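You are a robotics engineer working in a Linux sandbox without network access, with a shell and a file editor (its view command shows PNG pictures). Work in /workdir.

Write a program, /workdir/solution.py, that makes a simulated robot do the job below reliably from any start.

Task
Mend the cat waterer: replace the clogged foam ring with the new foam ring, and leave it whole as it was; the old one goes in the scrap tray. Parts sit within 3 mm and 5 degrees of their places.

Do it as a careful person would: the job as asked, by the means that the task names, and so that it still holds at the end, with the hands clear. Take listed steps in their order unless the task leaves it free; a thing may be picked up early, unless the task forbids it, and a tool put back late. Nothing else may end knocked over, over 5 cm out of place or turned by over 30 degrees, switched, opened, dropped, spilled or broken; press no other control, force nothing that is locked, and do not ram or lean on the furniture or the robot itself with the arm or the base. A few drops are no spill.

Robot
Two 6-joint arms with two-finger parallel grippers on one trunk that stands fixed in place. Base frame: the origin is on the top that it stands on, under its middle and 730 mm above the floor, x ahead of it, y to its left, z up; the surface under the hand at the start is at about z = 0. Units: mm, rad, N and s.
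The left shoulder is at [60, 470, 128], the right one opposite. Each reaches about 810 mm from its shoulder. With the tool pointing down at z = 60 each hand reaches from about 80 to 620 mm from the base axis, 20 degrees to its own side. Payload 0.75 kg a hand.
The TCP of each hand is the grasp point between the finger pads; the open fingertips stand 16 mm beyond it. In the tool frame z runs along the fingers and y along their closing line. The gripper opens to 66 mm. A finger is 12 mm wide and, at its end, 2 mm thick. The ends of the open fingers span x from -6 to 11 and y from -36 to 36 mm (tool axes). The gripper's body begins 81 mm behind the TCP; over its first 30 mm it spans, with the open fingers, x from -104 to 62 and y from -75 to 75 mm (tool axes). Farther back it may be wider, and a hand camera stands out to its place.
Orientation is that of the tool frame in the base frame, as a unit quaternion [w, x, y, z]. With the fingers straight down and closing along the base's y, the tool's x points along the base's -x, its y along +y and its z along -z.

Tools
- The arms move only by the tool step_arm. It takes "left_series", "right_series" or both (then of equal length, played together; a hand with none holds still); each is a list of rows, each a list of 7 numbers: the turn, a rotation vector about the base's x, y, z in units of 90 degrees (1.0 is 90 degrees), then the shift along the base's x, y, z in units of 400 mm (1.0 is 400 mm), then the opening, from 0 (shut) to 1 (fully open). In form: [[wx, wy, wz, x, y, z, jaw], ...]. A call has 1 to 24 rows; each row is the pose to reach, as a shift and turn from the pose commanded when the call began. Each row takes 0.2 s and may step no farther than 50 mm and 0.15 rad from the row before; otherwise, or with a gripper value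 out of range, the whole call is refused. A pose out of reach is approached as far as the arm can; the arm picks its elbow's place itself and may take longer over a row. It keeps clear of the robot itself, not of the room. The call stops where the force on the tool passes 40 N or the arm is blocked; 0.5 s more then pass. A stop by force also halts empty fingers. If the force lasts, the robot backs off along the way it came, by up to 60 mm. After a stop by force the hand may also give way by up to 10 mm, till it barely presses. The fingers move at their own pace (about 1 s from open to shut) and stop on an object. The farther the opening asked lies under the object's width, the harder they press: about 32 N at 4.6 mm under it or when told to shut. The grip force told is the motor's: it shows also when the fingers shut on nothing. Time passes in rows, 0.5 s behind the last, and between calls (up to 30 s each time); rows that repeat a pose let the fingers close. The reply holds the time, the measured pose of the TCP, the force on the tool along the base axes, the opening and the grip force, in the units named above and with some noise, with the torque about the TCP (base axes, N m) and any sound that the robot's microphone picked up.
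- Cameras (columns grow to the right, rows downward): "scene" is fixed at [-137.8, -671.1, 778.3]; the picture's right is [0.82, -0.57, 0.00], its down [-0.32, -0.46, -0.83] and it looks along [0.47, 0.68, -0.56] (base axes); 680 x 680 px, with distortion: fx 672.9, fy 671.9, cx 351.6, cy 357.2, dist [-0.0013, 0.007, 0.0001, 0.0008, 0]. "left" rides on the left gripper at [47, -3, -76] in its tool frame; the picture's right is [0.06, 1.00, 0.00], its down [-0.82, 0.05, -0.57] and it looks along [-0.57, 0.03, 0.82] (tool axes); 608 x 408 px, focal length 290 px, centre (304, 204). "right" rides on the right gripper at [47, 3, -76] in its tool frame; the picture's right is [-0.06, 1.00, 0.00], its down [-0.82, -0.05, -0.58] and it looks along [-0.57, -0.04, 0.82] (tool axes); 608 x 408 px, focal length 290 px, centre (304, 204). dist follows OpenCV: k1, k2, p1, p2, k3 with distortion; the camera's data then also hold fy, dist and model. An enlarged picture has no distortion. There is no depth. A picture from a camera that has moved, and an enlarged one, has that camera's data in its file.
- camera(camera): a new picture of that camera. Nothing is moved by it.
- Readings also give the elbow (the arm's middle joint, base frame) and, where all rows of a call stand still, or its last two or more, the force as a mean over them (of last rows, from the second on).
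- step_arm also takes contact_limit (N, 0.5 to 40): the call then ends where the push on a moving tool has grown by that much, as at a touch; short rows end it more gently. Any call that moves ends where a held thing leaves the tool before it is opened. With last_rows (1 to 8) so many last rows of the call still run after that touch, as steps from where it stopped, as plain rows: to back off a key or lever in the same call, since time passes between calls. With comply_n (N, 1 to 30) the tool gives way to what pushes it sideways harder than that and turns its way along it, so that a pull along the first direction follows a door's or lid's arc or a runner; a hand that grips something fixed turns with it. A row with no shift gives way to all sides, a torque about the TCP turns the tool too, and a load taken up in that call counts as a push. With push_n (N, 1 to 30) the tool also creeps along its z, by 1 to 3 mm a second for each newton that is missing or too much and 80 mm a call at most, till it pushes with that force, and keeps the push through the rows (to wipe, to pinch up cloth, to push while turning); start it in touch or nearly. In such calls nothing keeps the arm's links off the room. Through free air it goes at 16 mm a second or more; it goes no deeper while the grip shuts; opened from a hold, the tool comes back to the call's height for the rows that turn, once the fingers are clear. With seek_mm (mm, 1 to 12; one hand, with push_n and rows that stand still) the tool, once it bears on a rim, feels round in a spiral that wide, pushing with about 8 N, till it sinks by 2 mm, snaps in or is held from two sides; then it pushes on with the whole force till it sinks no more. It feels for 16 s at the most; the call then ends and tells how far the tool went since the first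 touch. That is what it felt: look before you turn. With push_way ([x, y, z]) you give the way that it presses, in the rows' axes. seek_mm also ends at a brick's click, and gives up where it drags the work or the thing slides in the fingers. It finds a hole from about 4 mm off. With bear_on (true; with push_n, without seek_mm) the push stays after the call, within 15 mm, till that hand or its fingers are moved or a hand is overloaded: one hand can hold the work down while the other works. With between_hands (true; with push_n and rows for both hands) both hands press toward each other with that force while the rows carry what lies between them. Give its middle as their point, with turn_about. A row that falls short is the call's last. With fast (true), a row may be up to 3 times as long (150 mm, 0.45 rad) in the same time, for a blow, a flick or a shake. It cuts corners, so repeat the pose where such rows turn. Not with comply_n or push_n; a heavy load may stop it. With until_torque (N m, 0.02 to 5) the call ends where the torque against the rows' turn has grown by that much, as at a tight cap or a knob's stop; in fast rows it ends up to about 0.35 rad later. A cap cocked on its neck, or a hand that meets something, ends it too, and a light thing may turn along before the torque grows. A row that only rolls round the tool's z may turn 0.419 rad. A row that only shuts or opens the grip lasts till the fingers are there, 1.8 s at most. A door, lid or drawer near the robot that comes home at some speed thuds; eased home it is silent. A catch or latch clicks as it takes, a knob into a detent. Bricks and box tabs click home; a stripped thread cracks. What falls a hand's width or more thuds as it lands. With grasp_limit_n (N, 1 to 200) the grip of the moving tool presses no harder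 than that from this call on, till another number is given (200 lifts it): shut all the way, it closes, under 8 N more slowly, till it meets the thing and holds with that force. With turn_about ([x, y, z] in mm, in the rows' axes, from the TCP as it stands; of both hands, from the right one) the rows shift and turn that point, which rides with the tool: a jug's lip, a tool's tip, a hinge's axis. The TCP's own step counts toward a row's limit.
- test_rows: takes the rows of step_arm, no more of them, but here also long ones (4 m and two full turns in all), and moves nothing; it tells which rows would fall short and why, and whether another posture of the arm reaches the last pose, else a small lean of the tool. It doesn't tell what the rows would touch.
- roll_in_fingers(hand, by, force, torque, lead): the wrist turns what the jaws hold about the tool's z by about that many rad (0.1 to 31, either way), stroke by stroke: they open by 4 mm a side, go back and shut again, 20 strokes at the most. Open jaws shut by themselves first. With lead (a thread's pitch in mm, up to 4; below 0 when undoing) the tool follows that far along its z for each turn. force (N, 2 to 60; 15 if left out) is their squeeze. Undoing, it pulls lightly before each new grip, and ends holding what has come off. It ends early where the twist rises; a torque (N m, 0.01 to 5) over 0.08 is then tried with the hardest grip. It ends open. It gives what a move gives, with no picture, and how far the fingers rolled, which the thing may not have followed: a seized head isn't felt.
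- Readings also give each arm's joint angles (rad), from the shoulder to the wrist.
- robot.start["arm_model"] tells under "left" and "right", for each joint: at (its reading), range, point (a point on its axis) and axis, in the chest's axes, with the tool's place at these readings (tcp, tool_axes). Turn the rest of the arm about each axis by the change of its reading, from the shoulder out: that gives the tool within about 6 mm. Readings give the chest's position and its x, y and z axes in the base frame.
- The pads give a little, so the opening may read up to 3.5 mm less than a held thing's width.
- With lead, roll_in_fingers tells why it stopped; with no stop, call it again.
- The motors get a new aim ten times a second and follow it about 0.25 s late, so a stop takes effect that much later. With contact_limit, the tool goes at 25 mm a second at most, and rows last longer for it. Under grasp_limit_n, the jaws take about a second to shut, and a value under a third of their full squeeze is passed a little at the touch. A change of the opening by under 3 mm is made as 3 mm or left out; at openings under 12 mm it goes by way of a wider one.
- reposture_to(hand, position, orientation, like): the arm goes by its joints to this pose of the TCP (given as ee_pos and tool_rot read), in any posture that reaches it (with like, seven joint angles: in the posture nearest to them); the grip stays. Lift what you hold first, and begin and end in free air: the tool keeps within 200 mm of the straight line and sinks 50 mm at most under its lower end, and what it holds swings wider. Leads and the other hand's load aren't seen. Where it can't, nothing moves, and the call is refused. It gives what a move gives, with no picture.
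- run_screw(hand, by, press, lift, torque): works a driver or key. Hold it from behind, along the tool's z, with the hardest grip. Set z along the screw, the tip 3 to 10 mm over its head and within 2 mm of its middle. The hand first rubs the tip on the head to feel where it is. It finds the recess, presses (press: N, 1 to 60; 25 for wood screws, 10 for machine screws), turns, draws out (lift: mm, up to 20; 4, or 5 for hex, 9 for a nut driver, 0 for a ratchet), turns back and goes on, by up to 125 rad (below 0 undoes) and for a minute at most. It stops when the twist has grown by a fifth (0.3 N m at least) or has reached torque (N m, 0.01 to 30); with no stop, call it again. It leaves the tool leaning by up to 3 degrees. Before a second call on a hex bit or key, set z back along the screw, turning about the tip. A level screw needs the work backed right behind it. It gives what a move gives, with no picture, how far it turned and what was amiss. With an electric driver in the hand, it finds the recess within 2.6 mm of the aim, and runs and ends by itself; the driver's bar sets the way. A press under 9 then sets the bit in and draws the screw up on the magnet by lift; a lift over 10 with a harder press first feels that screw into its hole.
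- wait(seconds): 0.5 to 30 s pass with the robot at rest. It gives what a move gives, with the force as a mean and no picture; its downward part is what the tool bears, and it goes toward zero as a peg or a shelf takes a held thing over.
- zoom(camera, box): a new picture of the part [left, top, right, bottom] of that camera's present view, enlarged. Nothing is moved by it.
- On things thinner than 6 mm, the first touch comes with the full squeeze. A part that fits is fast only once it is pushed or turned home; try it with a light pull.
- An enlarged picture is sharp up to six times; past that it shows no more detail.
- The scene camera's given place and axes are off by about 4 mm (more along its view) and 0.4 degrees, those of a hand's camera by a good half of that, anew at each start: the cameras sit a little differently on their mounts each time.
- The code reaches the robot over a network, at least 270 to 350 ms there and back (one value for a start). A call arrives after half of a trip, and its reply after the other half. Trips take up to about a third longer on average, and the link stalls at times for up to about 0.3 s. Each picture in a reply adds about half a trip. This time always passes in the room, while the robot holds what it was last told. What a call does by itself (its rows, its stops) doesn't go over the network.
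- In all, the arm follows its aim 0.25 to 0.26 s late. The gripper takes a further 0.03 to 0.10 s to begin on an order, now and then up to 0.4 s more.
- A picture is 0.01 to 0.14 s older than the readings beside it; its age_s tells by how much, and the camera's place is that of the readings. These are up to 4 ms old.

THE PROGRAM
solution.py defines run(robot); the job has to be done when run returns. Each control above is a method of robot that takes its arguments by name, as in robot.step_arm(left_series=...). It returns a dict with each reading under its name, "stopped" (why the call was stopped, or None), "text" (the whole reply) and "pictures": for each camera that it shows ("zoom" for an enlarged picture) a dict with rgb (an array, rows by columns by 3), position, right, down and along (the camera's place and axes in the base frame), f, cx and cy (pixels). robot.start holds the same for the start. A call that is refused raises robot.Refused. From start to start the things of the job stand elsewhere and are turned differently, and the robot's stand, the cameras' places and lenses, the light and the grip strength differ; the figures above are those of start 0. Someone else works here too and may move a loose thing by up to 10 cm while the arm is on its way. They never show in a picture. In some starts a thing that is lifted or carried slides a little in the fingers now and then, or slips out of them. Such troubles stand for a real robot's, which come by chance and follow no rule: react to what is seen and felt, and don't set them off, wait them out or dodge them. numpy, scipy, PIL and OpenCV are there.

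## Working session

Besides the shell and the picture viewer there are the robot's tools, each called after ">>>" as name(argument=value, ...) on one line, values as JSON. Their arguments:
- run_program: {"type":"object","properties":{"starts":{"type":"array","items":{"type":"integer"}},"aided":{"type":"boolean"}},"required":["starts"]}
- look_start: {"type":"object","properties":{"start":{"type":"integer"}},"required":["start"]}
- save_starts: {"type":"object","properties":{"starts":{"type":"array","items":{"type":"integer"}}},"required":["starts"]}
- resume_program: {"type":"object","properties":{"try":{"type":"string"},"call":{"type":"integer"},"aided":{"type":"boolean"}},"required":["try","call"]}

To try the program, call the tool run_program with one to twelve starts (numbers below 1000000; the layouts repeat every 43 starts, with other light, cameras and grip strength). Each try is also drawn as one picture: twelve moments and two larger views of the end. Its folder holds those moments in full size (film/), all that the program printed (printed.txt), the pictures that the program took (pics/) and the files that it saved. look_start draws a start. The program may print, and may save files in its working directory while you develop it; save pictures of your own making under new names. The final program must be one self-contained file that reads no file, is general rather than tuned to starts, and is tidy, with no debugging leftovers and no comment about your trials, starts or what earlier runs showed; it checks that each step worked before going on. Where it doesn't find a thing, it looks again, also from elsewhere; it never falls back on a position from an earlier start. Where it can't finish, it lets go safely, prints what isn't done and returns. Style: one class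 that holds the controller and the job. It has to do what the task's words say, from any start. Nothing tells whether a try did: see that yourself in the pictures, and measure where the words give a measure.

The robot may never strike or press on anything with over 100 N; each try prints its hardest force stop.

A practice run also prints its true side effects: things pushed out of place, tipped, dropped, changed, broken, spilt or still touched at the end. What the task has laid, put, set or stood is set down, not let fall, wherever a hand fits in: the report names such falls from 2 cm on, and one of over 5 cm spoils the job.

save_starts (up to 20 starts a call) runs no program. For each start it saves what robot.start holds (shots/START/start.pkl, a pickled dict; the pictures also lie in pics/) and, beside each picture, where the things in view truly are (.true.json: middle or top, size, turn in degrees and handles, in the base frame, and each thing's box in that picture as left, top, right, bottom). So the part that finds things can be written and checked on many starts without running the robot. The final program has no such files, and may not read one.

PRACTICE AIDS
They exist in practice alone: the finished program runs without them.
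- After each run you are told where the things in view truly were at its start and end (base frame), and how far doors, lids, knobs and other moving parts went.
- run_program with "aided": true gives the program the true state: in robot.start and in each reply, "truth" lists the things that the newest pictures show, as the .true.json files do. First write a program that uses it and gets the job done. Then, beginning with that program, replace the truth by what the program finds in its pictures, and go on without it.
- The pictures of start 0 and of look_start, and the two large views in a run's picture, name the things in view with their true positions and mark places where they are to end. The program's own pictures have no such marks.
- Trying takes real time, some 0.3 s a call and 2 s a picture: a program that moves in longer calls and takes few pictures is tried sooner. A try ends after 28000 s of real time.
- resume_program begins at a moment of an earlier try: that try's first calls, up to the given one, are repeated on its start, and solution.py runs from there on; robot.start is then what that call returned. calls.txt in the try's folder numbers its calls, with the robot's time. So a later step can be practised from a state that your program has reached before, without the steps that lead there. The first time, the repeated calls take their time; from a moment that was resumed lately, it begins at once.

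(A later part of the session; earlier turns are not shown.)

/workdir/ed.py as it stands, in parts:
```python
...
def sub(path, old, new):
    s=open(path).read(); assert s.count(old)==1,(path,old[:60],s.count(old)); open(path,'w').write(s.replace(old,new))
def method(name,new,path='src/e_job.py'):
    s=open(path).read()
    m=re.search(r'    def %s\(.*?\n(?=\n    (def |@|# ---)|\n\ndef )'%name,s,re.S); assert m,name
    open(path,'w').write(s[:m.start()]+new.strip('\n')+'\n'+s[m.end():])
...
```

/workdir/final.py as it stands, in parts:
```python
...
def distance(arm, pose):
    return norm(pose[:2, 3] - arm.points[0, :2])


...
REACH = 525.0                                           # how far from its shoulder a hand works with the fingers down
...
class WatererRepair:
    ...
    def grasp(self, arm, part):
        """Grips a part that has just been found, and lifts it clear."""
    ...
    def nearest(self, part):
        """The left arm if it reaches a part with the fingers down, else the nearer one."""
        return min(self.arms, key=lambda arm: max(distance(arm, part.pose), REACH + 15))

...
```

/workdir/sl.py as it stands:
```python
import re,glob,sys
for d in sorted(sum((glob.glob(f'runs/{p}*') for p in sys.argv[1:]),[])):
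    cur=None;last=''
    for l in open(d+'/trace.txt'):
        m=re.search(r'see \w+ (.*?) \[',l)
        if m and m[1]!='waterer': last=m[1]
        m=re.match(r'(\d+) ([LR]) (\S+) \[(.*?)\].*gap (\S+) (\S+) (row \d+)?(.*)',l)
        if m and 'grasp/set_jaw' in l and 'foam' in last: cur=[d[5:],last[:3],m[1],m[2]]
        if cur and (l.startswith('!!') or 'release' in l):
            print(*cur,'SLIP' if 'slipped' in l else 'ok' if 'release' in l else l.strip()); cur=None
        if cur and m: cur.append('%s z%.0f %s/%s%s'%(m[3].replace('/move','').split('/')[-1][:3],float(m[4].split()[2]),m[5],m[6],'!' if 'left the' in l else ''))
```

```bash
cd /workdir && cat src/e_job.py
```

```text
# ---------------------------------------------------------------- the controller and the job

BOARD = 9.0                                             # height of the project board's top
REACH = 525.0                                           # how far from its shoulder a hand works with the fingers down
UPRIGHT = 14 * DEG                                      # a part that leans more has fallen over
MOST_LEAN = 55 * DEG                                    # a hand that leans more comes too near the bench
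MOST_ROLL = 160 * DEG                                   # a wrist that is rolled farther comes too near its end
LIGHT, FIRM = 1, 200                                    # limits of the grip on foam and on the other parts, N
GOOD = 0.40                                             # a fit counts if the picture bears out this share of it
SURE = 0.55                                             # the same, for a part that is not where it should be
LEVEL = [9, 9, 3, 0.7 * DEG, 0.7 * DEG, 8 * DEG]        # how far off the pose of a standing thing may be
ROUGHLY = [9, 9, 12, 2.8 * DEG, 2.8 * DEG, 8 * DEG]     # the same, seen from an arm that isn't calibrated
TIPPED = [9, 9, 12, 5 * DEG, 5 * DEG, 8 * DEG]          # that of a thing that rests on an edge
FALLEN = [9, 9, 9, 12 * DEG, 12 * DEG, 12 * DEG]        # that of a thing that has fallen over
NEARLY = [2, 2, 2, DEG, DEG, 2 * DEG]                   # that of a thing found in other views
IN_HAND = [6, 2, 5, 1.5 * DEG, 4 * DEG, 8 * DEG]        # and that of a thing between the fingers
FLOOR_X, FLOOR_Y = np.arange(0, 560, 5.0), np.arange(-200, 700, 5.0)


class WatererRepair:
    """Controls both arms and mends the waterer. A try at one step that has to be begun anew raises
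    InterruptedError; what ends the job raises RuntimeError."""

    def __init__(self, robot):
        self.robot, self.sounds = robot, ""
        self.left, self.right = self.arms = [make_arm(name, robot.start) for name in ("left", "right")]
        self.read(robot.start)
        for arm in self.arms:
            arm.aim, arm.rest = arm.q, arm.pose
        self.parts = list(make_parts())
        self.basin, self.pump, self.old_ring, self.new_ring = self.parts[:4]
        self.riser, self.tray, self.carbon, self.lid, self.flower = self.parts[4:]
        self.stack = [part for part in self.parts if part is not self.new_ring]
        self.push_fits = [self.pump, self.riser, self.flower]
        self.scrap = self.clutter = self.bearing = None
        self.retrying = False

    # ------------------------------------------------------------ moving

    def read(self, reply):
        self.sounds += "".join(told for told in reply.get("text", "").splitlines() if told.startswith("heard"))
        for arm in self.arms if "left_ee_pos" in reply else ():
            arm.q = solve(arm, told_pose(reply, arm.name), np.array(reply[arm.name + "_joint angles"])[JOINTS])
            arm.pose = forward(arm, arm.q + arm.skew)[0]
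            arm.gap, arm.force = reply[arm.name + "_finger_gap"], np.array(reply[arm.name + "_force"])

    def send(self, arm, aims, **options):
        """Plays joint aims as rows of step_arm, and lets the arm come to rest. Tells why it was stopped, if it was."""
        queue = [arm.aim]
        for aim in aims + aims[-1:] * 2:
            step = between(forward(arm, queue[-1])[0], forward(arm, aim)[0])
            queue += list(np.linspace(queue[-1], aim, int(max(norm(step[:3]) / 45, norm(step[3:]) / 0.13)) + 2)[1:])
        for first in range(0, len(queue) - 1, 24):
            chunk = queue[first:first + 25]
            poses = [forward(arm, aim)[0] for aim in chunk]
            steps = [between(poses[0], pose) for pose in poses[1:]]
            rows = [np.r_[step[3:] / (np.pi / 2), step[:3] / 400, arm.jaw].tolist() for step in steps]
            reply = self.robot.step_arm(**{arm.name + "_series": rows}, **options)
            self.read(reply)
            stopped, short = reply["stopped"], "out of reach" in reply["text"]
            arm.aim = arm.q if stopped or short else chunk[-1]
            for other in self.arms:
                if f"({other.name} hand)" in (stopped or ""):
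                    other.aim = other.q
            if short:
                raise InterruptedError(f"The {arm.name} hand fell short of its aim")
            if stopped:
                break
        if arm.holds and "left the tool" in (stopped or ""):
            self.read(self.robot.wait(seconds=1.5))     # if it has, the fingers shut
        if arm.holds and arm.gap < arm.gripped - (14 if arm.holds.soft else 7):
            self.note_slip(arm)
        return stopped

    def note_slip(self, arm):
        """Takes it that what the hand held stands below it, in the waterer or on the bench."""
        part, arm.holds = arm.holds, None
        part.pose = stood(part, arm.pose @ arm.held, BOARD)
        if norm(between(part.pose, self.basin.pose)[:2]) < 20:
            part.pose = self.basin.pose
            self.stack += [part] * (part not in self.stack)
        raise InterruptedError(f"The {part.name} slipped from the fingers")

    def move(self, arm, *goals, step=30, **options):
        """Leads the tool straight through these poses, step mm a row. Tells why it was stopped, if it was."""
        poses = [arm.pose]
        for goal in goals:
            start, way = poses[-1], between(poses[-1], goal)
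            count = int(np.ceil(max(norm(way[:3]) / step, norm(way[3:]) / 0.09) - 1e-6))
            poses += [moved(start, way[:3] * i / count, way[3:] * i / count) for i in range(1, count + 1)]
        before, (aims, way) = arm.q, plan(arm, poses[1:] or poses)
        stopped = self.send(arm, aims, **options)
        if not stopped:
            anchor(arm, before, way)
        return stopped

    def travel(self, arm, goal, level=BOARD + 180, step=30):
        """Takes the tool to a pose: up to a safe level, across and down. A wide turn goes by the wrist's middle."""
        way, route = between(arm.pose, goal), []
        if norm(way[:2]) > 20 or norm(way[3:]) > 30 * DEG:
            route = [within_reach(arm, at_height(pose, max(level, pose[2, 3]))) for pose in (arm.pose, goal)]
        if route and (norm(way[3:]) > 100 * DEG or abs(roll(arm, goal) - roll(arm, arm.pose)) > np.pi):
            middle = (route[0] + route[1])[:3, 3] / 2
            route.insert(1, hand_pose(middle, outward(arm, middle)))
        if self.move(arm, *route, goal, step=step):
            raise InterruptedError(f"The {arm.name} hand met something on its way")

    def rise(self, arm, level, pose=None):
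        """Raises the tool to a level, over this pose or else over the one that it has."""
        pose = arm.pose if pose is None else pose
        self.move(arm, within_reach(arm, at_height(pose, max(level, pose[2, 3]))), step=10)

    def settle(self, arm, goal, within=1.0, **options):
        for _ in range(4):
            miss = between(arm.pose, goal)
            if norm(miss[:2]) < within and abs(miss[2]) < 3 * within and norm(miss[3:]) < within * DEG:
                return
            self.move(arm, goal, step=8, **options)

    def lower(self, arm, goal, beyond, limit=6, slack=2.0):
        """Lowers the tool to a pose, or a little beyond, till it touches. Gives the height left above the pose."""
        for _ in range(4):
            before = arm.pose[2, 3]
            stopped = self.move(arm, moved(goal, (0, 0, -beyond)), step=3.5, contact_limit=limit)
            if arm.pose[2, 3] < goal[2, 3] + slack or stopped and arm.pose[2, 3] > before - 1:
                break
        return arm.pose[2, 3] - goal[2, 3]

    def load(self, arm, rest, force):
        """Bends the soft arm from the joint angles rest so that the tool pulls up, or presses down, with this force."""
        bend, band = forward(arm, rest)[1][2] * force / STIFFNESS, play(arm, rest)
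        return self.send(arm, list(np.linspace(arm.aim, rest + bend + np.clip(3 * bend, -band, band), 5)[1:]))

    def bear(self, arm, force):
        """Shifts the aim till a tool that is held fast reads this downward push, and none to the side."""
        for _ in range(3):
            excess = arm.force - [0, 0, force]
            if norm(excess) > 4:
                self.send(arm, [arm.aim + 0.6 * (excess @ forward(arm, arm.q)[1][:3]) / STIFFNESS])

    def set_jaw(self, arm, gap, **options):
        arm.jaw = min(1.0, gap / 66)
        self.send(arm, [arm.aim], **options)

    # ------------------------------------------------------------ seeing

    def picture(self, camera):
        reply = self.robot.camera(camera=camera)
        self.read(reply)
        return make_view(reply["pictures"][camera])

    def look(self, arm, masked=True):
        """A view from a hand's camera, in true base axes and with the fingers masked."""
        view = self.picture(arm.name)
        arm.q = solve(arm, view.pose @ inv(arm.camera), arm.q)      # the arm settles a little after its last reading
        arm.pose = forward(arm, arm.q + arm.skew)[0]
        view.pose = arm.pose @ frame(arm.mount) @ arm.camera
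        for side in (-1, 1) if masked else ():
            hull = cv2.convexHull(project(view, placed(arm.pose, finger(side, arm.gap, 75))).round().astype(np.int32))
            cv2.fillConvexPoly(view.free, hull, 0)
            cv2.polylines(view.free, [hull], True, 0, 8)
        return view

    def align_camera(self, arm):
        """Works out from the fingertips in its picture where the camera sits on its mount."""
        view = self.look(arm, masked=False)
        seen, quality = locate(view, fingertips(arm.gap), arm.pose, 8, [4, 4, 9, 1e-4, 1e-4, 1e-4])
        if quality > GOOD:
            arm.mount = arm.mount + between(seen, arm.pose)[:3] @ arm.pose[:3, :3]
        return quality > GOOD

    def beside(self, *parts):
        """The other parts that may hide some of these."""
        return [(other.solids, other.pose) for other in self.parts if other not in parts and other.pose is not None
                and norm(other.pose[:2, 3] - parts[0].pose[:2, 3]) < 60]

    def note_waterer(self, pose):
        for part in self.stack:
            part.pose = pose

    def sight_waterer(self, view, reach):
        """Finds the waterer in a view, within reach of where it was, and notes its pose. Tells whether it was there."""
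        core = [member for member in self.stack if member in (self.basin, self.pump, self.riser)]
        shape = joined(self.stack if len(core) > 1 else core)       # without the pump, a ring may stand anywhere
        whole, quality = locate(view, shape, frame(self.basin.pose[:3, 3]), reach, LEVEL)
        if self.riser not in self.stack:                            # a pump that was torn loose may be off its place
            core = [self.basin]
        spread = [2, 2, 0.3, 0.1 * DEG, 0.1 * DEG, 0.1 * DEG] if self.lid in self.stack else LEVEL
        others = [(member.solids, whole) for member in self.stack if member not in core]
        pose, alone = refine([view], joined(core), whole, spread, others, (4, 3, 2, 1.5))
        found = quality > GOOD or alone > GOOD and len(core) == 1
        if found:
            self.note_waterer(whole)
            self.basin.pose = pose
        return found

    def sight(self, view, part, reach):
        """Finds a part in a view, within reach of where it was, and notes its pose. Tells whether it was there."""
        guess, least = part.pose, GOOD if reach < 50 or part in self.stack else SURE
        if part in self.stack and self.sight_waterer(view, reach):
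            if part is self.basin:
                return True
            guess, reach = frame(part.pose[:3, 3]), 40 if self.stack == [self.basin, part] else 3
        elif part in self.stack:        # what lies under it may be askew
            reach, least = 15, SURE
        pose, quality = locate_loose(view, part, guess, reach, LEVEL if tilt(guess) < UPRIGHT else FALLEN,
                                     self.beside(part))
        if quality > least:
            part.pose = pose
        return quality > least

    def sight_fallen(self, arm, views, part):
        """Searches these views for a part that has fallen on the bench, or on or into the waterer, and takes a closer
        look where it seems to be. Tells whether it was there."""
        if part is self.basin or part in self.stack[:-1]:
            return False
        place, centre = placed(part.pose, np.array([0, 0, part.grip])), self.basin.pose[:3, 3]
        places = [(np.r_[place[:2], BOARD - 3], 225)]
        if norm((place - centre)[:2]) < 160:
            floors = (70,) if self.tray in self.stack and part is not self.tray else (6, 35, 65)
            places += [(centre + [0, 0, floor], 80) for floor in floors]
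        before = part.pose, self.stack
        self.stack = [other for other in self.stack if other is not part]
        for pose in locate_fallen(views, part, places, [other for other in self.parts if other is not part]):
            part.pose = pose
            self.travel(arm, self.above(part, 70, 20, arm=arm))
            if self.sight(self.look(arm), part, 15):
                return True
        part.pose, self.stack = before
        return False

    def clearance(self, pose, gap, but=None):
        """How near the hand at this pose comes to the scrap tray and to all parts but one."""
        things = [(part.solids, part.pose) for part in self.parts if part is not but and part.pose is not None]
        points, least = placed(pose, hand_points(gap)), np.inf
        for solids, place in things + [([(0, 75, 0, 5)], self.scrap)] * (self.scrap is not None):
            x, y, z = placed(inv(place), points).T
            for r0, r1, z0, z1 in solids:
                least = min(least, np.max([r0 - np.hypot(x, y), np.hypot(x, y) - r1, z - z1, z0 - 20 - z], 0).min())
        return least

    def roomiest(self, arm, poses, part):
        """Of these poses of the hand at a part, the first that has room enough, or else the one with the most."""
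        return max(poses, key=lambda pose: (abs(roll(arm, pose)) < MOST_ROLL + 3 * DEG,
                                            min(12, round(self.clearance(pose, part.opening, part)))))

    def above(self, part, rise, back=0.0, aside=0.0, arm=None):
        """A pose of the tool over the grip on a part, from which its camera sees the part."""
        pos = placed(part.pose, np.array([0, 0, part.grip])) + [-back, aside, rise]
        if part in self.stack:
            pos[2] = max(pos[2], part.pose[2, 3] + self.stack[-1].top + 25)
        while part not in self.stack and self.clearance(hand_pose(pos), 66, part) < 10:
            pos[2] += 10
        return within_reach(arm or self.left, hand_pose(pos, np.arctan2(-aside, back)))

    def find(self, arm, part):
        """Looks for a part where it was, then from other places and at any slant, then all over the bench."""
        for lost in False, True:
            if lost and part in self.stack:
                self.note_waterer(self.discover(joined(self.stack), 0, 0.3))
< truncated lines 261-428 >
...oad(arm, rest, force)
            if arm.pose[2, 3] > start + 14:
                break
            if self.right.force[2] < 12:        # a jolt has made the other hand give way
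                self.bear_down()
        if arm.pose[2, 3] < start + 14 or not self.gauge(arm):
            self.bear(arm, 0)
            self.release(arm)
            raise InterruptedError(f"The {part.name} did not come loose")

    def unseen(self, arm):
        """How far the pump may hang below the part in the hand: the riser tube can draw it out, and hides it."""
        return self.riser.foot - self.pump.foot if arm.holds is self.riser else 0

    def note_pump(self):
        """From now on, takes the riser tube and the pump on it as one part."""
        both = joined([self.pump, self.riser])
        vars(self.riser).update(edges=both.edges, solids=both.solids, walls=both.walls, foot=self.pump.foot)
        self.stack.remove(self.pump)
        self.parts.remove(self.pump)

    def clear_level(self, arm):
        """The height of the tool at which what it holds passes over everything."""
        hangs = arm.pose[2, 3] - lowest(arm.holds, arm.pose @ arm.held) + self.unseen(arm) / 2
        return BOARD + (136 if self.riser in self.stack else 100) + hangs

    def grasp(self, arm, part):
        """Grips a part that has just been found, and lifts it clear."""
        fast = part in self.stack and part in self.push_fits
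        if fast:
            self.hold_down()
        for _ in range(3):
            before, grip = part.pose, self.grip_on(arm, part)
            hover = at_height(grip, self.above(part, 45)[2, 3])
            self.travel(arm, hover, max(arm.pose[2, 3], hover[2, 3]))
            if not self.sight(self.look(arm), part, 15):
                raise InterruptedError(f"The {part.name} is no longer where it was")
            if norm(between(before, part.pose)[:3]) < 5:
                break
        goal, arm.jaw = self.grip_on(arm, part), part.opening / 66
        self.settle(arm, at_height(goal, hover[2, 3] - 16), 1.5)
        if self.lower(arm, goal, 0, limit=8) > 3:
            raise InterruptedError(f"The fingers met something on their way round the {part.name}")
        self.settle(arm, goal, 1.3)
        self.set_jaw(arm, 0, grasp_limit_n=LIGHT if part.soft else FIRM)
        if not -6 < part.width - arm.gap < (0.6 * part.width if part.soft or tilt(part.pose) > UPRIGHT else 6):
            raise InterruptedError(f"The grip on the {part.name} failed")
        arm.holds, arm.held, arm.gripped = part, inv(arm.pose) @ part.pose, arm.gap
        if fast:
            self.pull_loose(part)
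        if part in self.stack:
            self.stack.remove(part)
            part.heading = heading(part.pose) - askew(part)
            if self.riser in self.stack and tilt(part.pose) > 4 * DEG:      # a cocked disc would drag the tube along
                goal = frame(self.basin.pose[:3, 3], (0, 0, part.heading)) @ inv(arm.held)
                goal = at_height(goal, arm.pose[2, 3] + 5)
                self.move(arm, goal, step=2, contact_limit=10)
        self.rise(arm, self.clear_level(arm), moved(goal, (0, 0, 25)))
        self.let_up()

    def stand_up(self, arm, part):
        """Takes a part that has fallen over and sets it down as nearly upright as the wrist can turn it."""
        self.grasp(arm, part)
        lean = np.arctan2(-arm.pose[2, 0], -arm.pose[2, 2])
        lean = min(MOST_LEAN, lean + tilt(part.pose))
        place = np.r_[self.free_spot(part, [self.left, arm])[:2, 3], BOARD]
        yaws = outward(arm, place) + np.radians([30, -30, 60, -60, 90, -90])
        hands = [resting(part, hand_pose(place, yaw, lean) @ arm.held, place) @ inv(arm.held) for yaw in yaws]
        self.set_down(arm, self.roomiest(arm, hands, part) @ arm.held)

    def nearest(self, part):
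        """The left arm if it reaches a part with the fingers down, else the nearer one."""
        return min(self.arms, key=lambda arm: max(distance(arm, part.pose), REACH + 15))

    def take(self, part):
        """Finds a part, stands it up or brings it nearer if need be, and lifts it with the left hand."""
        for _ in range(6):
            arm = self.nearest(part)
            arm.jaw = 1.0
            self.make_way_for(arm)
            self.find(arm, part)
            if arm is not self.nearest(part):
                continue
            if tilt(part.pose) > UPRIGHT:
                print(f"The {part.name} has fallen over.")
                self.stand_up(arm, part)
                continue
            near = distance(self.left, part.pose) < REACH + 15
            self.grasp(arm, part)
            if near:
                return
            self.put_aside(arm)
        raise InterruptedError(f"The {part.name} does not stand within reach")

    def gauge(self, arm):
        """Measures how the part sits between the fingers."""
        shape = squashed(arm.holds, arm.gap, arm.held[1, :3]) if arm.holds.soft else arm.holds
        pose, quality = locate_loose(self.look(arm), shape, arm.pose @ arm.held, 8, IN_HAND)
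        if quality > GOOD:
            arm.held = inv(arm.pose) @ pose
        return quality > GOOD

    def release(self, arm):
        """Opens the fingers and draws them straight up, clear of the part."""
        part, arm.holds = arm.holds, None
        part.pose = arm.pose @ arm.held
        self.set_jaw(arm, part.opening)
        self.rise(arm, self.above(part, 55)[2, 3])
        arm.jaw = 1.0

    def set_down(self, arm, spot):
        """Lowers the part in the hand to this pose till it touches, lets go, and looks where it has come to rest."""
        part, unseen = arm.holds, self.unseen(arm)
        self.travel(arm, moved(spot @ inv(arm.held), (0, 0, 30 + unseen)), self.clear_level(arm), step=25)
        self.gauge(arm)
        goal = spot @ inv(arm.held)
        self.move(arm, moved(goal, (0, 0, 9 + unseen)), step=5)
        left = self.lower(arm, goal, 7 if part.soft else 18, slack=4)      # a foam ring's touch is too soft to feel
        if unseen and left > unseen - 16:
            self.note_pump()
        elif left > 12:
            self.clutter[np.abs(FLOOR_X - goal[0, 3]).argmin(), np.abs(FLOOR_Y - goal[1, 3]).argmin()] += 500
            raise InterruptedError(f"Something lies under the {part.name}")
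        self.release(arm)
        if tilt(part.pose) > UPRIGHT:
            part.pose = stood(part, part.pose, lowest(part, part.pose))
        if tilt(spot) > DEG or not self.sight(self.look(arm), part, 15):
            self.find(arm, part)

    def stand_at(self, arm, spot):
        """Stands the part in the hand on a spot, turned as it is or as leaves the hand room."""
        turns = heading(arm.pose @ arm.held) + np.radians([0, 30, -30, 60, -60])
        hands = [spot @ frame(turn=(0, 0, turn)) @ inv(arm.held) for turn in turns]
        self.set_down(arm, self.roomiest(arm, hands, arm.holds) @ arm.held)

    def put_aside(self, arm):
        spot = self.free_spot(arm.holds, [self.left, arm])
        if tilt(arm.pose @ arm.held) < 2 * UPRIGHT:
            return self.stand_at(arm, spot)
        self.set_down(arm, resting(arm.holds, arm.pose @ arm.held, np.r_[spot[:2, 3], BOARD]))

    def push_home(self, most):
        """Presses down harder and harder, till a snap is heard, the fingers slide or the push reaches most."""
        arm, rest, start = self.left, self.left.q, self.left.pose[2, 3]
        for force in range(5, 51, 5):
            if "snap" in self.sounds or arm.pose[2, 3] < start - 8 or arm.force[2] > most:
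                break
            if self.load(arm, rest, -force):
                break
        self.bear(arm, 0)

    def press(self, part):
        """Presses a part onto its seat with the fingertips on its top."""
        arm = self.left
        top = frame((0, 0, part.top))
        off = between(self.basin.pose @ top, part.pose @ top)[:3] * [1, 1, 0]
        goal = moved(self.basin.pose @ top @ hand_pose((PAD, 0, 16)), off)
        arm.jaw = 0.0 if part in self.push_fits else (part.width - 10) / 66
        self.travel(arm, moved(goal, (0, 0, 35)))
        self.settle(arm, moved(goal, (0, 0, 25)), 1.5)
        self.lower(arm, goal, 4)
        if part in self.push_fits:
            self.push_home(31)
        self.move(arm, moved(goal, (0, 0, 40)), step=10)
        arm.jaw = 1.0

    def sits(self, part):
        """Looks whether a part of the waterer is in its place."""
        self.find(self.left, part)
        middle = frame((0, 0, (part.foot + part.top) / 2))
        off = inv(self.basin.pose @ middle) @ part.pose @ middle
        return norm(off[:2, 3]) < 2.6 and off[2, 3] < 2.6 and tilt(off) < 3 * DEG

    def insert(self, seat):
        """Lowers the part in the hand onto its seat. Tells whether it got there without catching."""
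        arm, part = self.left, self.left.holds
        entry = (122 if self.riser in self.stack else 51) + 7 - part.foot
        self.travel(arm, moved(seat @ inv(arm.held), (0, 0, entry + 8)), self.clear_level(arm), step=25)
        self.gauge(arm)
        goal = seat @ inv(arm.held)
        self.settle(arm, moved(goal, (0, 0, entry)), 0.7)
        self.sounds = ""
        if part in self.push_fits or part.soft:
            guided = self.pump in self.stack or self.riser in self.stack
            return self.lower(arm, goal, 6, slack=4) < 8 and (guided or norm(between(arm.pose, goal)[:2]) < 2.5)
        if self.lower(arm, moved(goal, (0, 0, 2)), 0) > 3:
            return False
        self.settle(arm, moved(goal, (0, 0, 0.5)), 0.6, contact_limit=10)      # pressed down, a loose disc would shift
        return True

    def put_in(self, part):
        """Puts the part in the hand in its place in the waterer, and checks that it sits there."""
        seat = self.basin.pose @ frame(turn=(0, 0, (part.heading or 0) - heading(self.basin.pose)))
        if part in (self.carbon, self.lid):
            seat = moved(seat, between(seat, self.stack[-1].pose)[:3] * [0.3, 0.3, 0])
        if part is self.riser and self.pump not in self.stack:      # the pump has to pass through the ring
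            seat = moved(seat, between(seat, self.new_ring.pose)[:3] * [1, 1, 0])
        if not any(self.insert(moved(seat, (x, y, 0))) for x, y in ((0, 0), (0, 0), (-1, 0.7), (0, -1.2), (1, 0.7))):
            raise InterruptedError(f"The {part.name} catches above its place")
        if part in self.push_fits:
            self.push_home(25)
        self.stack.append(part)
        self.release(self.left)
        for pressed in False, True:
            if self.sits(part) and (part not in self.push_fits or "snap" in self.sounds):
                return
            if not pressed:
                self.press(part)
        raise InterruptedError(f"The {part.name} is not in its place")

    # ------------------------------------------------------------ the job

    def take_off(self, part):
        if self.left.holds is None:
            self.take(part)
        self.put_aside(self.left)

    def is_scrapped(self):
        return self.old_ring not in self.stack and norm(between(self.old_ring.pose, self.scrap)[:2]) < 30

    def scrap_old_ring(self):
        if self.left.holds:
            self.put_aside(self.left)
        self.find_scrap_tray()
        self.take(self.old_ring)
        self.stand_at(self.left, at_height(self.scrap, BOARD + 4 - self.old_ring.foot))
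        self.find_scrap_tray()
        if not self.is_scrapped():
            raise InterruptedError("The clogged foam ring is not in the scrap tray")

    def put_on(self, part):
        if part in self.stack:
            self.take(part)
        for arm in self.arms:
            if arm.holds:
                self.put_aside(arm)
        if part in (self.pump, self.new_ring) or self.retrying:
            self.make_way_for(self.left)
            self.find(self.left, self.stack[-1])
        self.take(part)
        self.put_in(part)
        if abs(askew(part)) > 4.5 * DEG and not self.retrying:
            raise InterruptedError(f"The {part.name} has turned as it was let go")

    def seat_pump(self):
        """The pull on the riser tube can tear the pump loose too, with a third pop. It is then fitted anew."""
        if self.pump in self.parts:
            if self.pump not in self.stack or self.sounds.count("pop") > 2 or not self.sits(self.pump):
                self.put_on(self.pump)

    def withdraw(self):
        """Opens the empty hands and raises both, so that a step can begin anew."""
        for arm in self.arms:
            if arm is self.right and self.bearing is not None:
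                self.let_up()
            elif arm.holds:
                self.rise(arm, self.clear_level(arm))
            else:
                self.set_jaw(arm, arm.gap + 20)
                self.rise(arm, BOARD + 180)
                arm.jaw = 1.0

    def attempt(self, step, *parts):
        for count in range(6):
            self.retrying = count > 0
            try:
                if self.retrying:
                    self.withdraw()
                return step(*parts)
            except (InterruptedError, self.robot.Refused) as trouble:
                print(f"{trouble}.")
        raise RuntimeError("a step failed again and again")

    def go_to_rest(self):
        for arm in self.arms:
            if arm.holds:
                self.put_aside(arm)
            self.travel(arm, arm.rest)

    def give_up(self):
        """Lets go of what the hands hold, on a free spot or else right below them, and raises them."""
        for arm in self.arms:
            with contextlib.suppress(RuntimeError, InterruptedError, self.robot.Refused):
                self.withdraw()
                if arm.holds:
                    self.put_aside(arm)
            with contextlib.suppress(InterruptedError, self.robot.Refused):
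                if arm.holds:
                    self.lower(arm, at_height(arm.pose, BOARD), 0)
                    self.release(arm)
        with contextlib.suppress(RuntimeError):
            self.attempt(self.go_to_rest)

    def mend(self):
        above_ring = self.parts[4:]
        steps = [("find the things", self.survey)]
        steps += [(f"take off the {part.name}", self.take_off, part) for part in reversed(above_ring)]
        steps += [("put the clogged foam ring in the scrap tray", self.scrap_old_ring)]
        steps += [("see that the pump sits", self.seat_pump)]
        steps += [(f"put on the {part.name}", self.put_on, part) for part in [self.new_ring] + above_ring]
        steps += [("take the hands clear", self.go_to_rest)]
        try:
            while steps:
                self.attempt(*steps[0][1:])
                steps.pop(0)
            print("The waterer is mended.")
        except RuntimeError as reason:
            print(f"Stopped, since {reason}. Not done:", "; ".join(step[0] for step in steps) + ".")
            self.give_up()


def run(robot):
    WatererRepair(robot).mend()
```

```bash
cd /workdir && sed -n 258,430p src/e_job.py
```

```text
        for lost in False, True:
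            if lost and part in self.stack:
                self.note_waterer(self.discover(joined(self.stack), 0, 0.3))
            elif lost:
                part.pose = self.discover(part, part.foot, GOOD)
            views = []
            for rise, back, aside in (90, 40, 0), (170, 70, 0), (150, 70, 80), (150, 70, -80), (190, 170, 0):
                self.travel(arm, self.above(part, rise, back, aside, arm))
                views.append(self.look(arm))
                if self.sight(views[-1], part, 15) or self.sight(views[-1], part, 135):
                    return
            if self.sight_fallen(arm, views, part):
                return
        raise RuntimeError(f"the {part.name} was not found")

    def discover_scrap_tray(self, views=()):
        for view in itertools.chain(views, self.overviews()):
            pose = locate_scrap_tray(view)
            if pose is not None:
                return pose
        raise RuntimeError("the scrap tray was not found")

    def find_scrap_tray(self):
        """Looks down on the scrap tray where it was, then from other places, then all over the bench."""
        for back, aside in (60, 0), (170, 0), (130, 120), (130, -120):
            self.travel(self.left, within_reach(self.left, hand_pose(self.scrap[:3, 3] + [-back, aside, 250])))
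            pose = locate_scrap_tray(self.look(self.left))
            if pose is not None:
                break
        self.scrap = self.discover_scrap_tray() if pose is None else pose

    def calibrate(self, arm, stations, doubt):
        """Looks at the waterer from these poses relative to it, and works out the offsets of the arm's joints.
        Gives the views, in the corrected axes."""
        views, sights, place, aligned = [], [], np.r_[self.basin.pose[:2, 3], BOARD], False
        for station in stations:
            self.travel(arm, moved(station, self.basin.pose[:3, 3]))
            aligned = aligned or self.align_camera(arm)
            view = self.look(arm)
            views.append((view, arm.q))
            guess = frame(self.basin.pose[:3, 3])
            pose, quality = locate(view, joined(self.stack), guess, 45 if sights else 135, ROUGHLY)
            if quality > GOOD and aligned:
                if not sights and norm(pose[:2, 3] - place[:2]) > 45:       # it has been moved
                    place, doubt = np.r_[pose[:2, 3], BOARD], 30
                sights.append((arm.q, inv(arm.pose) @ pose))
                arm.skew, found = fit_skew(arm, sights, place, [doubt, doubt, 0.5])
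                arm.pose = forward(arm, arm.q + arm.skew)[0]
                if arm is self.left:
                    self.note_waterer(frame(found))
        if len(sights) < 2:
            raise InterruptedError(f"The {arm.name} hand's camera did not see the waterer well")
        for view, q in views:
            view.pose = forward(arm, q + arm.skew)[0] @ frame(arm.mount) @ arm.camera
        return [view for view, _ in views]

    def overviews(self):
        """Views of the whole bench: from the scene camera, with the arms out of its way, then from the left hand."""
        for arm in self.arms:
            if norm(between(arm.pose, arm.rest)[:3]) > 40:
                self.travel(arm, arm.rest)
        yield self.picture("scene")
        for x, y in (250, 250), (220, 100), (250, 450), (110, 200), (380, 330):
            self.travel(self.left, hand_pose((x, y, 330)))
            yield self.look(self.left)

    def discover(self, shape, foot, least):
        """Searches the whole bench for a standing thing."""
        for view in self.overviews():
            spread = LEVEL if view.f > 400 else ROUGHLY
            pose, quality = locate(view, shape, frame((280, 130, BOARD - foot)), 400, spread)
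            if quality > least:
                return pose
        raise RuntimeError(f"the {shape.name} was not found")

    def survey(self):
        """Finds the things, calibrates both arms on the waterer and maps where the bench is bare."""
        self.note_waterer(frame(self.discover(joined(self.stack), 0, 0.25)[:3, 3]))
        self.new_ring.pose = self.discover(self.new_ring, self.new_ring.foot, GOOD)
        views = self.calibrate(self.left, [hand_pose((-80, 20, 250)), hand_pose((-40, 210, 320)),
                                           hand_pose((-290, 50, 340)), hand_pose((-30, 0, 180))], 8)
        self.scrap = self.discover_scrap_tray(views[1:])
        self.clutter = map_clutter(views, self.basin.pose)
        self.make_way_for(self.right)
        self.calibrate(self.right, [hand_pose((-70, -190, 230), 70 * DEG, 10 * DEG),
                                    hand_pose((-60, -130, 170), 65 * DEG, 30 * DEG)], 1)
        self.make_way_for(self.left)

    def make_way_for(self, arm):
        """Takes the other hand to where it waits."""
        if arm is self.left:
            other, goal = self.right, hand_pose((-50, -330, 230), 85 * DEG, 30 * DEG)
        else:
            other, goal = self.left, hand_pose((-80, 150, 300))
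        other.jaw, goal = 1.0, moved(goal, self.basin.pose[:3, 3])
        if norm(between(other.pose, goal)[:3]) > 40:
            self.travel(other, goal)

    # ------------------------------------------------------------ handling

    def free_spot(self, part, arms):
        """A bare place for a part that these arms reach, leaving room for the bigger parts still to come off."""
        spots = grid(FLOOR_X, FLOOR_Y)
        taken = [(other.pose[:2, 3], other.room) for other in self.parts
                 if other is self.basin or other not in self.stack + [part] and other.pose is not None]
        taken += [(self.scrap[:2, 3], 70), (np.zeros(2), 70)] + [(arm.points[0, :2], 110) for arm in self.arms]
        ranges = np.array([norm(spots - arm.points[0, :2], axis=1) for arm in arms])
        usable = (ranges.max(0) < REACH) & (ranges.min(0) > 200)
        later = [other for other in self.stack[1:] if other.room > part.room and self.old_ring in self.stack]
        for each in sorted(later, key=lambda other: -other.room) + [part]:
            room = np.min([norm(spots - place, axis=1) - size for place, size in taken], axis=0) - each.room
            disc = cv2.getStructuringElement(cv2.MORPH_ELLIPSE, (2 * int(each.room / 5) + 3,) * 2).astype(np.float32)
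            rough = cv2.filter2D(self.clutter, -1, disc).ravel()
            cost = rough + 5 * np.maximum(0, 18 - room) + 0.2 * norm(spots - taken[0][0], axis=1)
            spot = spots[np.where(usable & (room > 0), cost, 1e6 - room + 1e6 * ~usable).argmin()]
            taken.append((spot, each.room))
        return frame((*spot, BOARD - part.foot))

    def grip_on(self, arm, part):
        """The tool's pose on a part: along its axis if it stands, leaning out if it stands far off, and across it
        if it has fallen over."""
        beyond = distance(arm, part.pose) - REACH
        if tilt(part.pose) < UPRIGHT and beyond > 15:
            point, lean = placed(part.pose, np.array([0, 0, part.grip])), np.arcsin(min(0.6, beyond / HAND))
            grips = [hand_pose(point, outward(arm, point) + yaw * DEG, lean) for yaw in (0, 20, -20, 40, -40)]
        elif tilt(part.pose) < UPRIGHT:
            yaws = part.twist + np.radians([0] if part in self.stack else [0, -45, 45, -90, 90, -135, 135, -180])
            yaws = [yaw for yaw in yaws if abs(yaw + heading(part.pose)) < 115 * DEG]
            grips = [part.pose @ hand_pose((0, 0, part.grip), yaw) for yaw in yaws]
        else:
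            heights = [min(part.grip, part.top - (14 if part.soft else 8))] + [90, 72, 56] * (part is self.riser)
            points = placed(part.pose, np.outer(heights, [0, 0, 1]))
            points[:, 2] = np.maximum(points[:, 2], lowest(part, part.pose) + 20)
            ahead = outward(arm, points[0])
            yaw = ahead + np.clip(wrapped(np.arctan2(part.pose[1, 2], part.pose[0, 2]) - ahead), -MOST_ROLL, MOST_ROLL)
            leans = np.clip(MOST_LEAN - tilt(part.pose), -35 * DEG, 0), 0
            grips = [hand_pose(point, yaw, lean) for lean in leans for point in points]
        return self.roomiest(arm, [grip @ frame((-PAD, 0, 0)) for grip in grips], part)

    def hold_down(self):
        """Bears down on the waterer with the right hand's shut fingers: on the steel top, else on the basin's rim."""
        arm, centre = self.right, self.basin.pose[:3, 3]
        radius, height, back = (37, 73.5, 0) if self.lid in self.stack else (80, 69.5, 14)
        yaw = outward(arm, centre) + 25 * DEG       # a straight wrist would lock
        goal = frame(centre, (0, 0, yaw)) @ hand_pose((-radius, 0, height), 0, 66 * DEG)
        goal = goal @ frame((-PAD - 4.6 - 0.19 * back, 0, back - 16))
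        self.set_jaw(arm, 0, grasp_limit_n=FIRM)
        self.move(arm, moved(goal, (-60 * np.cos(yaw), -60 * np.sin(yaw), 70)), moved(goal, (0, 0, 30)))
        self.settle(arm, moved(goal, (0, 0, 14)), 2)
        if abs(self.lower(arm, goal, 10, slack=5)) > 7:
            raise InterruptedError("The right hand did not come to rest on the waterer")
        self.bearing = arm.q
        self.bear_down()

    def bear_down(self):
        force = 28 if self.lid in self.stack else 24
        self.load(self.right, self.bearing, 10 - force)
        self.bear(self.right, force)

    def let_up(self):
        if self.bearing is not None:
            rest, self.bearing = self.bearing, None
            self.load(self.right, rest, 0)
            self.move(self.right, moved(self.right.pose, (0, 0, 20)), step=5)
            self.make_way_for(self.left)

    def pull_loose(self, part):
        """Pulls harder and harder till the hand rises, and checks that the part has come along."""
        arm, rest, start = self.left, self.left.q, self.left.pose[2, 3]
        for force in range(6, 43, 6):
            self.load(arm, rest, force)
            if arm.pose[2, 3] > start + 14:
                break
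```

```bash
cd /workdir && cat > e1.py <<'EOF'
from ed import *
method('nearest', '''    def nearest(self, part, margin=0.0):
        """The left arm if it reaches a part with the fingers down and this margin, else the nearer one."""
        limit = max(REACH + 15, distance(self.right, part.pose))
        return self.left if distance(self.left, part.pose) + margin <= limit else self.right
''')
sub(E, '''            if arm is not self.nearest(part):
                continue
''', '''            if arm is not self.nearest(part, -10 if arm is self.left else 10):      # the two cameras differ a little
                continue
''')
sub(E, '''            near = distance(self.left, part.pose) < REACH + 15
            self.grasp(arm, part)
            if near:
                return
''', '''            self.grasp(arm, part)
            if arm is self.left and distance(arm, part.pose) <= REACH + 15:
                return
''')
EOF
python3 e1.py && diff -r src src_051; ./build.sh 'def run(robot): resumed(robot, ["051_start75"], steps=1)'; sed -n 145,152p runs/051_start75/calls.txt | cut -c1-150; grep -n "def resumed" -A45 src/z_dev.py | head -70
```

```text
diff -r src/e_job.py src_051/e_job.py
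498,501c498,500
<     def nearest(self, part, margin=0.0):
<         """The left arm if it reaches a part with the fingers down and this margin, else the nearer one."""
<         limit = max(REACH + 15, distance(self.right, part.pose))
<         return self.left if distance(self.left, part.pose) + margin <= limit else self.right
---
>     def nearest(self, part):
>         """The left arm if it reaches a part with the fingers down, else the nearer one."""
>         return min(self.arms, key=lambda arm: max(distance(arm, part.pose), REACH + 15))
510c509
<             if arm is not self.nearest(part, -10 if arm is self.left else 10):      # the two cameras differ a little
---
>             if arm is not self.nearest(part):
515a515
>             near = distance(self.left, part.pose) < REACH + 15
517c517
<             if arm is self.left and distance(arm, part.pose) <= REACH + 15:
---
>             if near:
145 333.8 s step_arm
146 334.1 s camera
147 336.3 s step_arm
148 336.7 s camera
149 340.7 s step_arm
150 346.3 s step_arm
151 346.7 s camera
152 352.8 s step_arm
127:def resumed(robot, runs, body=None, steps=99):
128-    """replays an earlier whole try with its own code, then hands the state to the present code"""
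129-    import io
130-    for r in runs:
131-        log = pickle.load(open(f"/workdir/runs/{r}/log.pkl", "rb"))
132-        ks = [k for k in range(1, len(log)) if abs(log[k][2].get("time", 0) - robot.start["time"]) < .15 and norm(np.subtract(log[k][2]["left_ee_pos"], robot.start["left_ee_pos"])) < 1]
133-        if ks: break
134-    g = {'OFFLINE': True}; done = [0]
135-    with contextlib.redirect_stdout(io.StringIO()):
136-        exec(compile(open(f'/workdir/runs/{r}/solution.py').read(), 's', 'exec'), g); Old = g['Tape']; W = g['WatererRepair']; att = W.attempt
137-        class T2(Old):
138-            def __init__(s, robot, replay=None, upto=0): Old.__init__(s, None, r, ks[0])
139-            def save(s): pass
140-        def attempt(s, *a): att(s, *a); done[0] += 1
141-        g['Tape'], W.attempt = T2, attempt
142-        try: g['run'](SimpleNamespace(start=log[0][2]))
143-        except SystemExit: pass
144-    old = g['JOB']; T('resumed', r, ks[0], old.robot.n, 'steps done', done[0])
145-    def go(job):
146-        by = {p.name: p for p in job.parts}; job.robot.n = ks[0]; job.robot.old = None
147-        for p in old.parts: by[p.name].pose, by[p.name].heading = p.pose, p.heading
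148-        if len(old.parts) < 9: job.note_pump()
149-        job.stack = [by[p.name] for p in old.stack]
150-        for a, b in zip(job.arms, old.arms): vars(a).update(vars(b)); a.holds = b.holds and by[b.holds.name]
151-        for k in ('scrap', 'clutter', 'bearing', 'sounds'): setattr(job, k, getattr(old, k))
152-        att, count = job.attempt, [0]
153-        def attempt(*a):
154-            count[0] += 1
155-            if done[0] < count[0] <= done[0] + steps: att(*a)
156-        job.attempt = attempt; (body or WatererRepair.mend)(job)
157-    dev(robot, r, 0, go)
```

```bash
cd /workdir && python3 sl.py 051 | cut -c1-220 | tail -50
```

```text
051_start65 clo 131 L set z41 55.7/3.4 ris z135 55.7/2.8 tra z77 55.7/3.1 set z48 55.7/3.1 low z33 55.1/0.4 ok
051_start65 new 152 L set z34 51.6/8.9 ris z135 47.6/3.2 tra z102 47.3/2.3 set z93 47.3/2.3 set z93 47.3/1.6 set z93 47.3/1.9 set z93 47.3/2.2 low z71 52.5/6.2 low z36 54.2/2.2 ok
051_start66 clo 133 L set z41 55.8/1.0 ris z135 55.8/0.1 tra z78 55.8/0.4 set z51 55.8/0.8 low z36 51.5/1.8 ok
051_start66 new 156 R set z35 54.4/0.5 ris z124 0.0/21.4 SLIP
051_start66 new 173 R set z36 54.0/1.0 ris z135 54.0/0.4 tra z62 54.0/0.7 set z44 54.0/0.8 low z29 54.0/0.3 ok
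051_start66 new 190 L set z36 47.9/1.1 ris z138 47.9/2.0 tra z105 47.9/2.1 set z93 47.9/2.2 low z69 52.9/4.5 low z37 54.0/2.1 ok
051_start67 clo 131 L set z41 55.8/3.6 ris z132 55.8/2.8 tra z80 55.8/1.8 set z48 55.8/2.6 low z32 51.3/2.1 ok
051_start67 new 153 R set z37 52.7/0.2 ris z135 49.0/1.0 tra z68 49.0/1.7 set z44 49.0/1.3 low z29 49.0/1.4 ok
051_start67 new 169 L set z23 49.3/1.8 ris z130 49.3/1.1 tra z108 49.3/1.7 set z90 49.3/1.8 low z63 52.0/3.3 low z36 54.1/2.2 ok
051_start68 clo 154 L set z44 55.7/3.3 ris z137 13.0/0.0 SLIP
051_start68 clo 173 L set z42 55.7/3.1 ris z136 55.7/2.7 tra z82 55.7/2.8 set z48 55.7/2.8 low z35 55.2/0.8 ok
051_start68 new 197 R set z37 53.3/0.3 ris z137 53.3/0.8 tra z63 53.3/0.3 set z42 53.3/0.7 low z33 53.3/1.1 ok
051_start68 new 213 L set z34 52.9/8.1 ris z138 51.7/1.3 tra z102 51.7/0.8 set z90 51.7/1.2 set z93 51.7/1.3 low z65 54.9/4.6 low z55 55.4/2.2 low z35 52.2/3.4 ok
051_start69 clo 131 L set z40 55.9/0.8 ris z134 55.9/0.9 tra z76 55.9/1.2 set z48 55.9/1.3 low z32 51.1/1.2 ok
051_start69 new 153 R set z38 52.9/1.8 ris z134 52.5/0.9 tra z63 52.5/0.6 set z41 52.5/1.0 low z31 52.5/0.5 ok
051_start69 new 169 L set z36 53.3/0.5 ris z135 49.2/1.1 tra z108 49.2/0.8 set z95 49.2/2.2 set z92 49.2/1.6 set z95 49.2/1.1 set z95 49.2/1.6 low z69 54.0/5.6 low z39 55.1/2.2 ok
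051_start70 clo 131 L set z38 55.8/0.8 ris z102 4.7/0.1 SLIP
051_start70 clo 146 L set z40 55.4/3.6 ris z94 5.4/0.1 SLIP
051_start70 clo 164 L set z43 53.6/3.3 ris z139 54.0/3.3 tra z82 54.0/3.1 set z49 54.0/3.1 low z35 49.3/3.9 ok
051_start70 new 187 R set z40 49.7/2.5 ris z136 49.3/1.9 tra z64 49.0/1.8 set z43 49.3/2.0 low z29 49.3/1.7 ok
051_start70 new 206 L set z31 52.2/11.2 ris z135 48.6/1.4 tra z107 48.6/2.2 set z94 48.6/2.2 low z70 54.0/5.4 low z39 54.4/1.4 ok
051_start71 clo 136 L set z40 55.8/3.3 ris z132 55.8/2.9 tra z78 52.2/1.4 set z51 52.2/0.5 low z37 52.2/0.3 ok
051_start71 new 159 L set z39 50.8/3.4 ris z137 49.9/0.9 tra z110 49.9/1.3 set z95 49.9/1.1 set z94 49.9/1.8 set z94 49.9/1.7 set z95 49.9/1.2 low z70 54.6/5.7 low z40 55.8/2.5 ok
051_start72 clo 130 L set z40 55.8/3.3 ris z134 55.8/2.7 tra z77 55.8/3.3 set z48 55.8/3.8 low z31 53.0/1.3 ok
051_start72 new 165 R set z38 51.7/7.3 ris z133 45.6/2.8 tra z69 45.6/3.3 set z46 45.6/3.2 low z37 45.2/9.5 ok
051_start72 new 182 L set z35 47.3/8.6 ris z135 44.5/3.7 tra z104 44.5/3.1 set z92 44.5/3.4 low z66 53.0/6.2 low z36 54.1/2.8 ok
051_start73 clo 134 L set z39 56.0/1.3 ris z133 55.8/0.9 tra z79 55.8/0.8 set z47 55.8/1.1 low z29 51.0/1.5 ok
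051_start73 new 156 L set z34 50.2/5.8 ris z133 51.2/1.3 tra z103 51.2/1.4 set z93 51.2/1.0 set z90 51.2/0.9 low z66 55.0/5.0 low z36 55.8/2.7 ok
051_start74 clo 127 L set z42 55.6/3.1 ris z136 55.6/3.1 tra z79 55.6/2.9 set z49 55.6/3.5 low z37 54.9/0.4 ok
051_start74 new 149 R set z38 49.0/2.9 ris z134 48.6/1.5 tra z61 48.6/1.8 set z44 48.6/1.8 low z28 48.6/2.1 ok
051_start74 new 165 L set z22 52.8/1.5 ris z134 52.8/0.8 tra z99 52.8/0.9 set z89 52.8/0.9 set z91 52.8/0.5 set z90 52.8/0.9 low z36 54.2/2.2 ok
051_start75 clo 134 L set z40 55.8/3.4 ris z136 55.8/2.7 tra z77 55.8/2.3 set z49 55.8/3.4 low z34 55.4/0.6 ok
051_start76 clo 132 L set z40 55.9/3.6 ris z133 55.9/2.9 tra z79 55.9/2.6 set z46 55.9/3.4 low z34 55.2/0.9 ok
051_start76 new 154 R set z38 54.4/0.9 ris z120 0.0/23.6 SLIP
051_start76 new 172 R set z35 52.9/0.8 ris z134 52.9/1.0 tra z66 52.9/0.8 set z44 52.9/1.1 low z26 52.9/0.1 ok
051_start76 new 189 L set z24 46.8/0.6 ris z136 46.8/2.7 tra z106 46.8/3.4 set z93 46.8/2.7 set z90 46.8/3.1 set z95 46.8/3.3 set z91 46.8/2.3 low z71 51.9/6.5 low z38 54.0/2.7 ok
```

>>> resume_program(try="051_start75", call=149)

```text
start 75: the program ran to its end; ended at 466 s after 43 calls; force stops 0; side effects: none; picture: runs/052_start75/film.png
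truly, at the start (base frame, mm): new foam ring middle [279.0, -27.0, 25.0], turned -173.0 degrees; filter tray middle [360.0, 150.0, 77.0], turned -90.0 degrees; carbon filter middle [360.0, 150.0, 77.0], turned -90.0 degrees; steel top middle [360.0, 150.0, 91.0], turned -90.0 degrees; riser tube middle [360.0, 150.0, 90.0], turned -90.0 degrees; flower spout middle [360.0, 150.0, 131.0], turned -90.0 degrees; scrap top [310.0, 420.0, 13.0], turned -90.0 degrees; scrap tray middle [310.0, 420.0, 22.0], turned -90.0 degrees; red shorts middle [304.0, -429.0, 34.0], its own corners (two of the hem, then the upper outer ends) [[258.0, -419.0, 1.0], [267.0, -548.0, 1.0], [371.0, -547.0, 5.0], [397.0, -399.0, 2.0]], the middle of its top edge [324.0, -505.0, 1.0], 18% lying open; waterer basin middle [360.0, 150.0, 44.0], turned -90.0 degrees; grey project board middle [360.0, 150.0, 5.0], turned -90.0 degrees; address label middle [240.0, 660.0, 77.0], turned -90.0 degrees; label feeder middle [266.0, 660.0, 40.0], turned -90.0 degrees
truly, at the end (base frame, mm): new foam ring middle [360.0, 150.0, 31.0], turned -165.0 degrees; filter tray middle [225.0, 272.0, 27.0], turned -90.0 degrees; carbon filter middle [98.0, 169.0, 14.0], turned -90.0 degrees; steel top middle [454.0, 316.0, 27.0], turned -90.0 degrees; cordless pump middle [360.0, 150.0, 38.0], turned -90.0 degrees; riser tube middle [399.0, 621.0, 44.0], turned -95.0 degrees; flower spout middle [131.0, 33.0, 14.0], turned -90.0 degrees; clogged foam ring middle [308.0, 419.0, 29.0], turned -92.0 degrees; scrap top [310.0, 420.0, 13.0], turned -90.0 degrees; waterer basin middle [360.0, 150.0, 44.0], turned -90.0 degrees; grey project board middle [360.0, 150.0, 5.0], turned -90.0 degrees; scrap tray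 middle [310.0, 420.0, 22.0], turned -90.0 degrees; cat waterer leaflet middle [657.0, 150.0, 133.0], turned -90.0 degrees; red shorts middle [304.0, -429.0, 34.0], its own corners (two of the hem, then the upper outer ends) [[258.0, -419.0, 1.0], [267.0, -548.0, 1.0], [371.0, -547.0, 5.0], [397.0, -399.0, 2.0]], the middle of its top edge [324.0, -505.0, 1.0], 18% lying open
The waterer is mended.
calls 192 time 465.7
```

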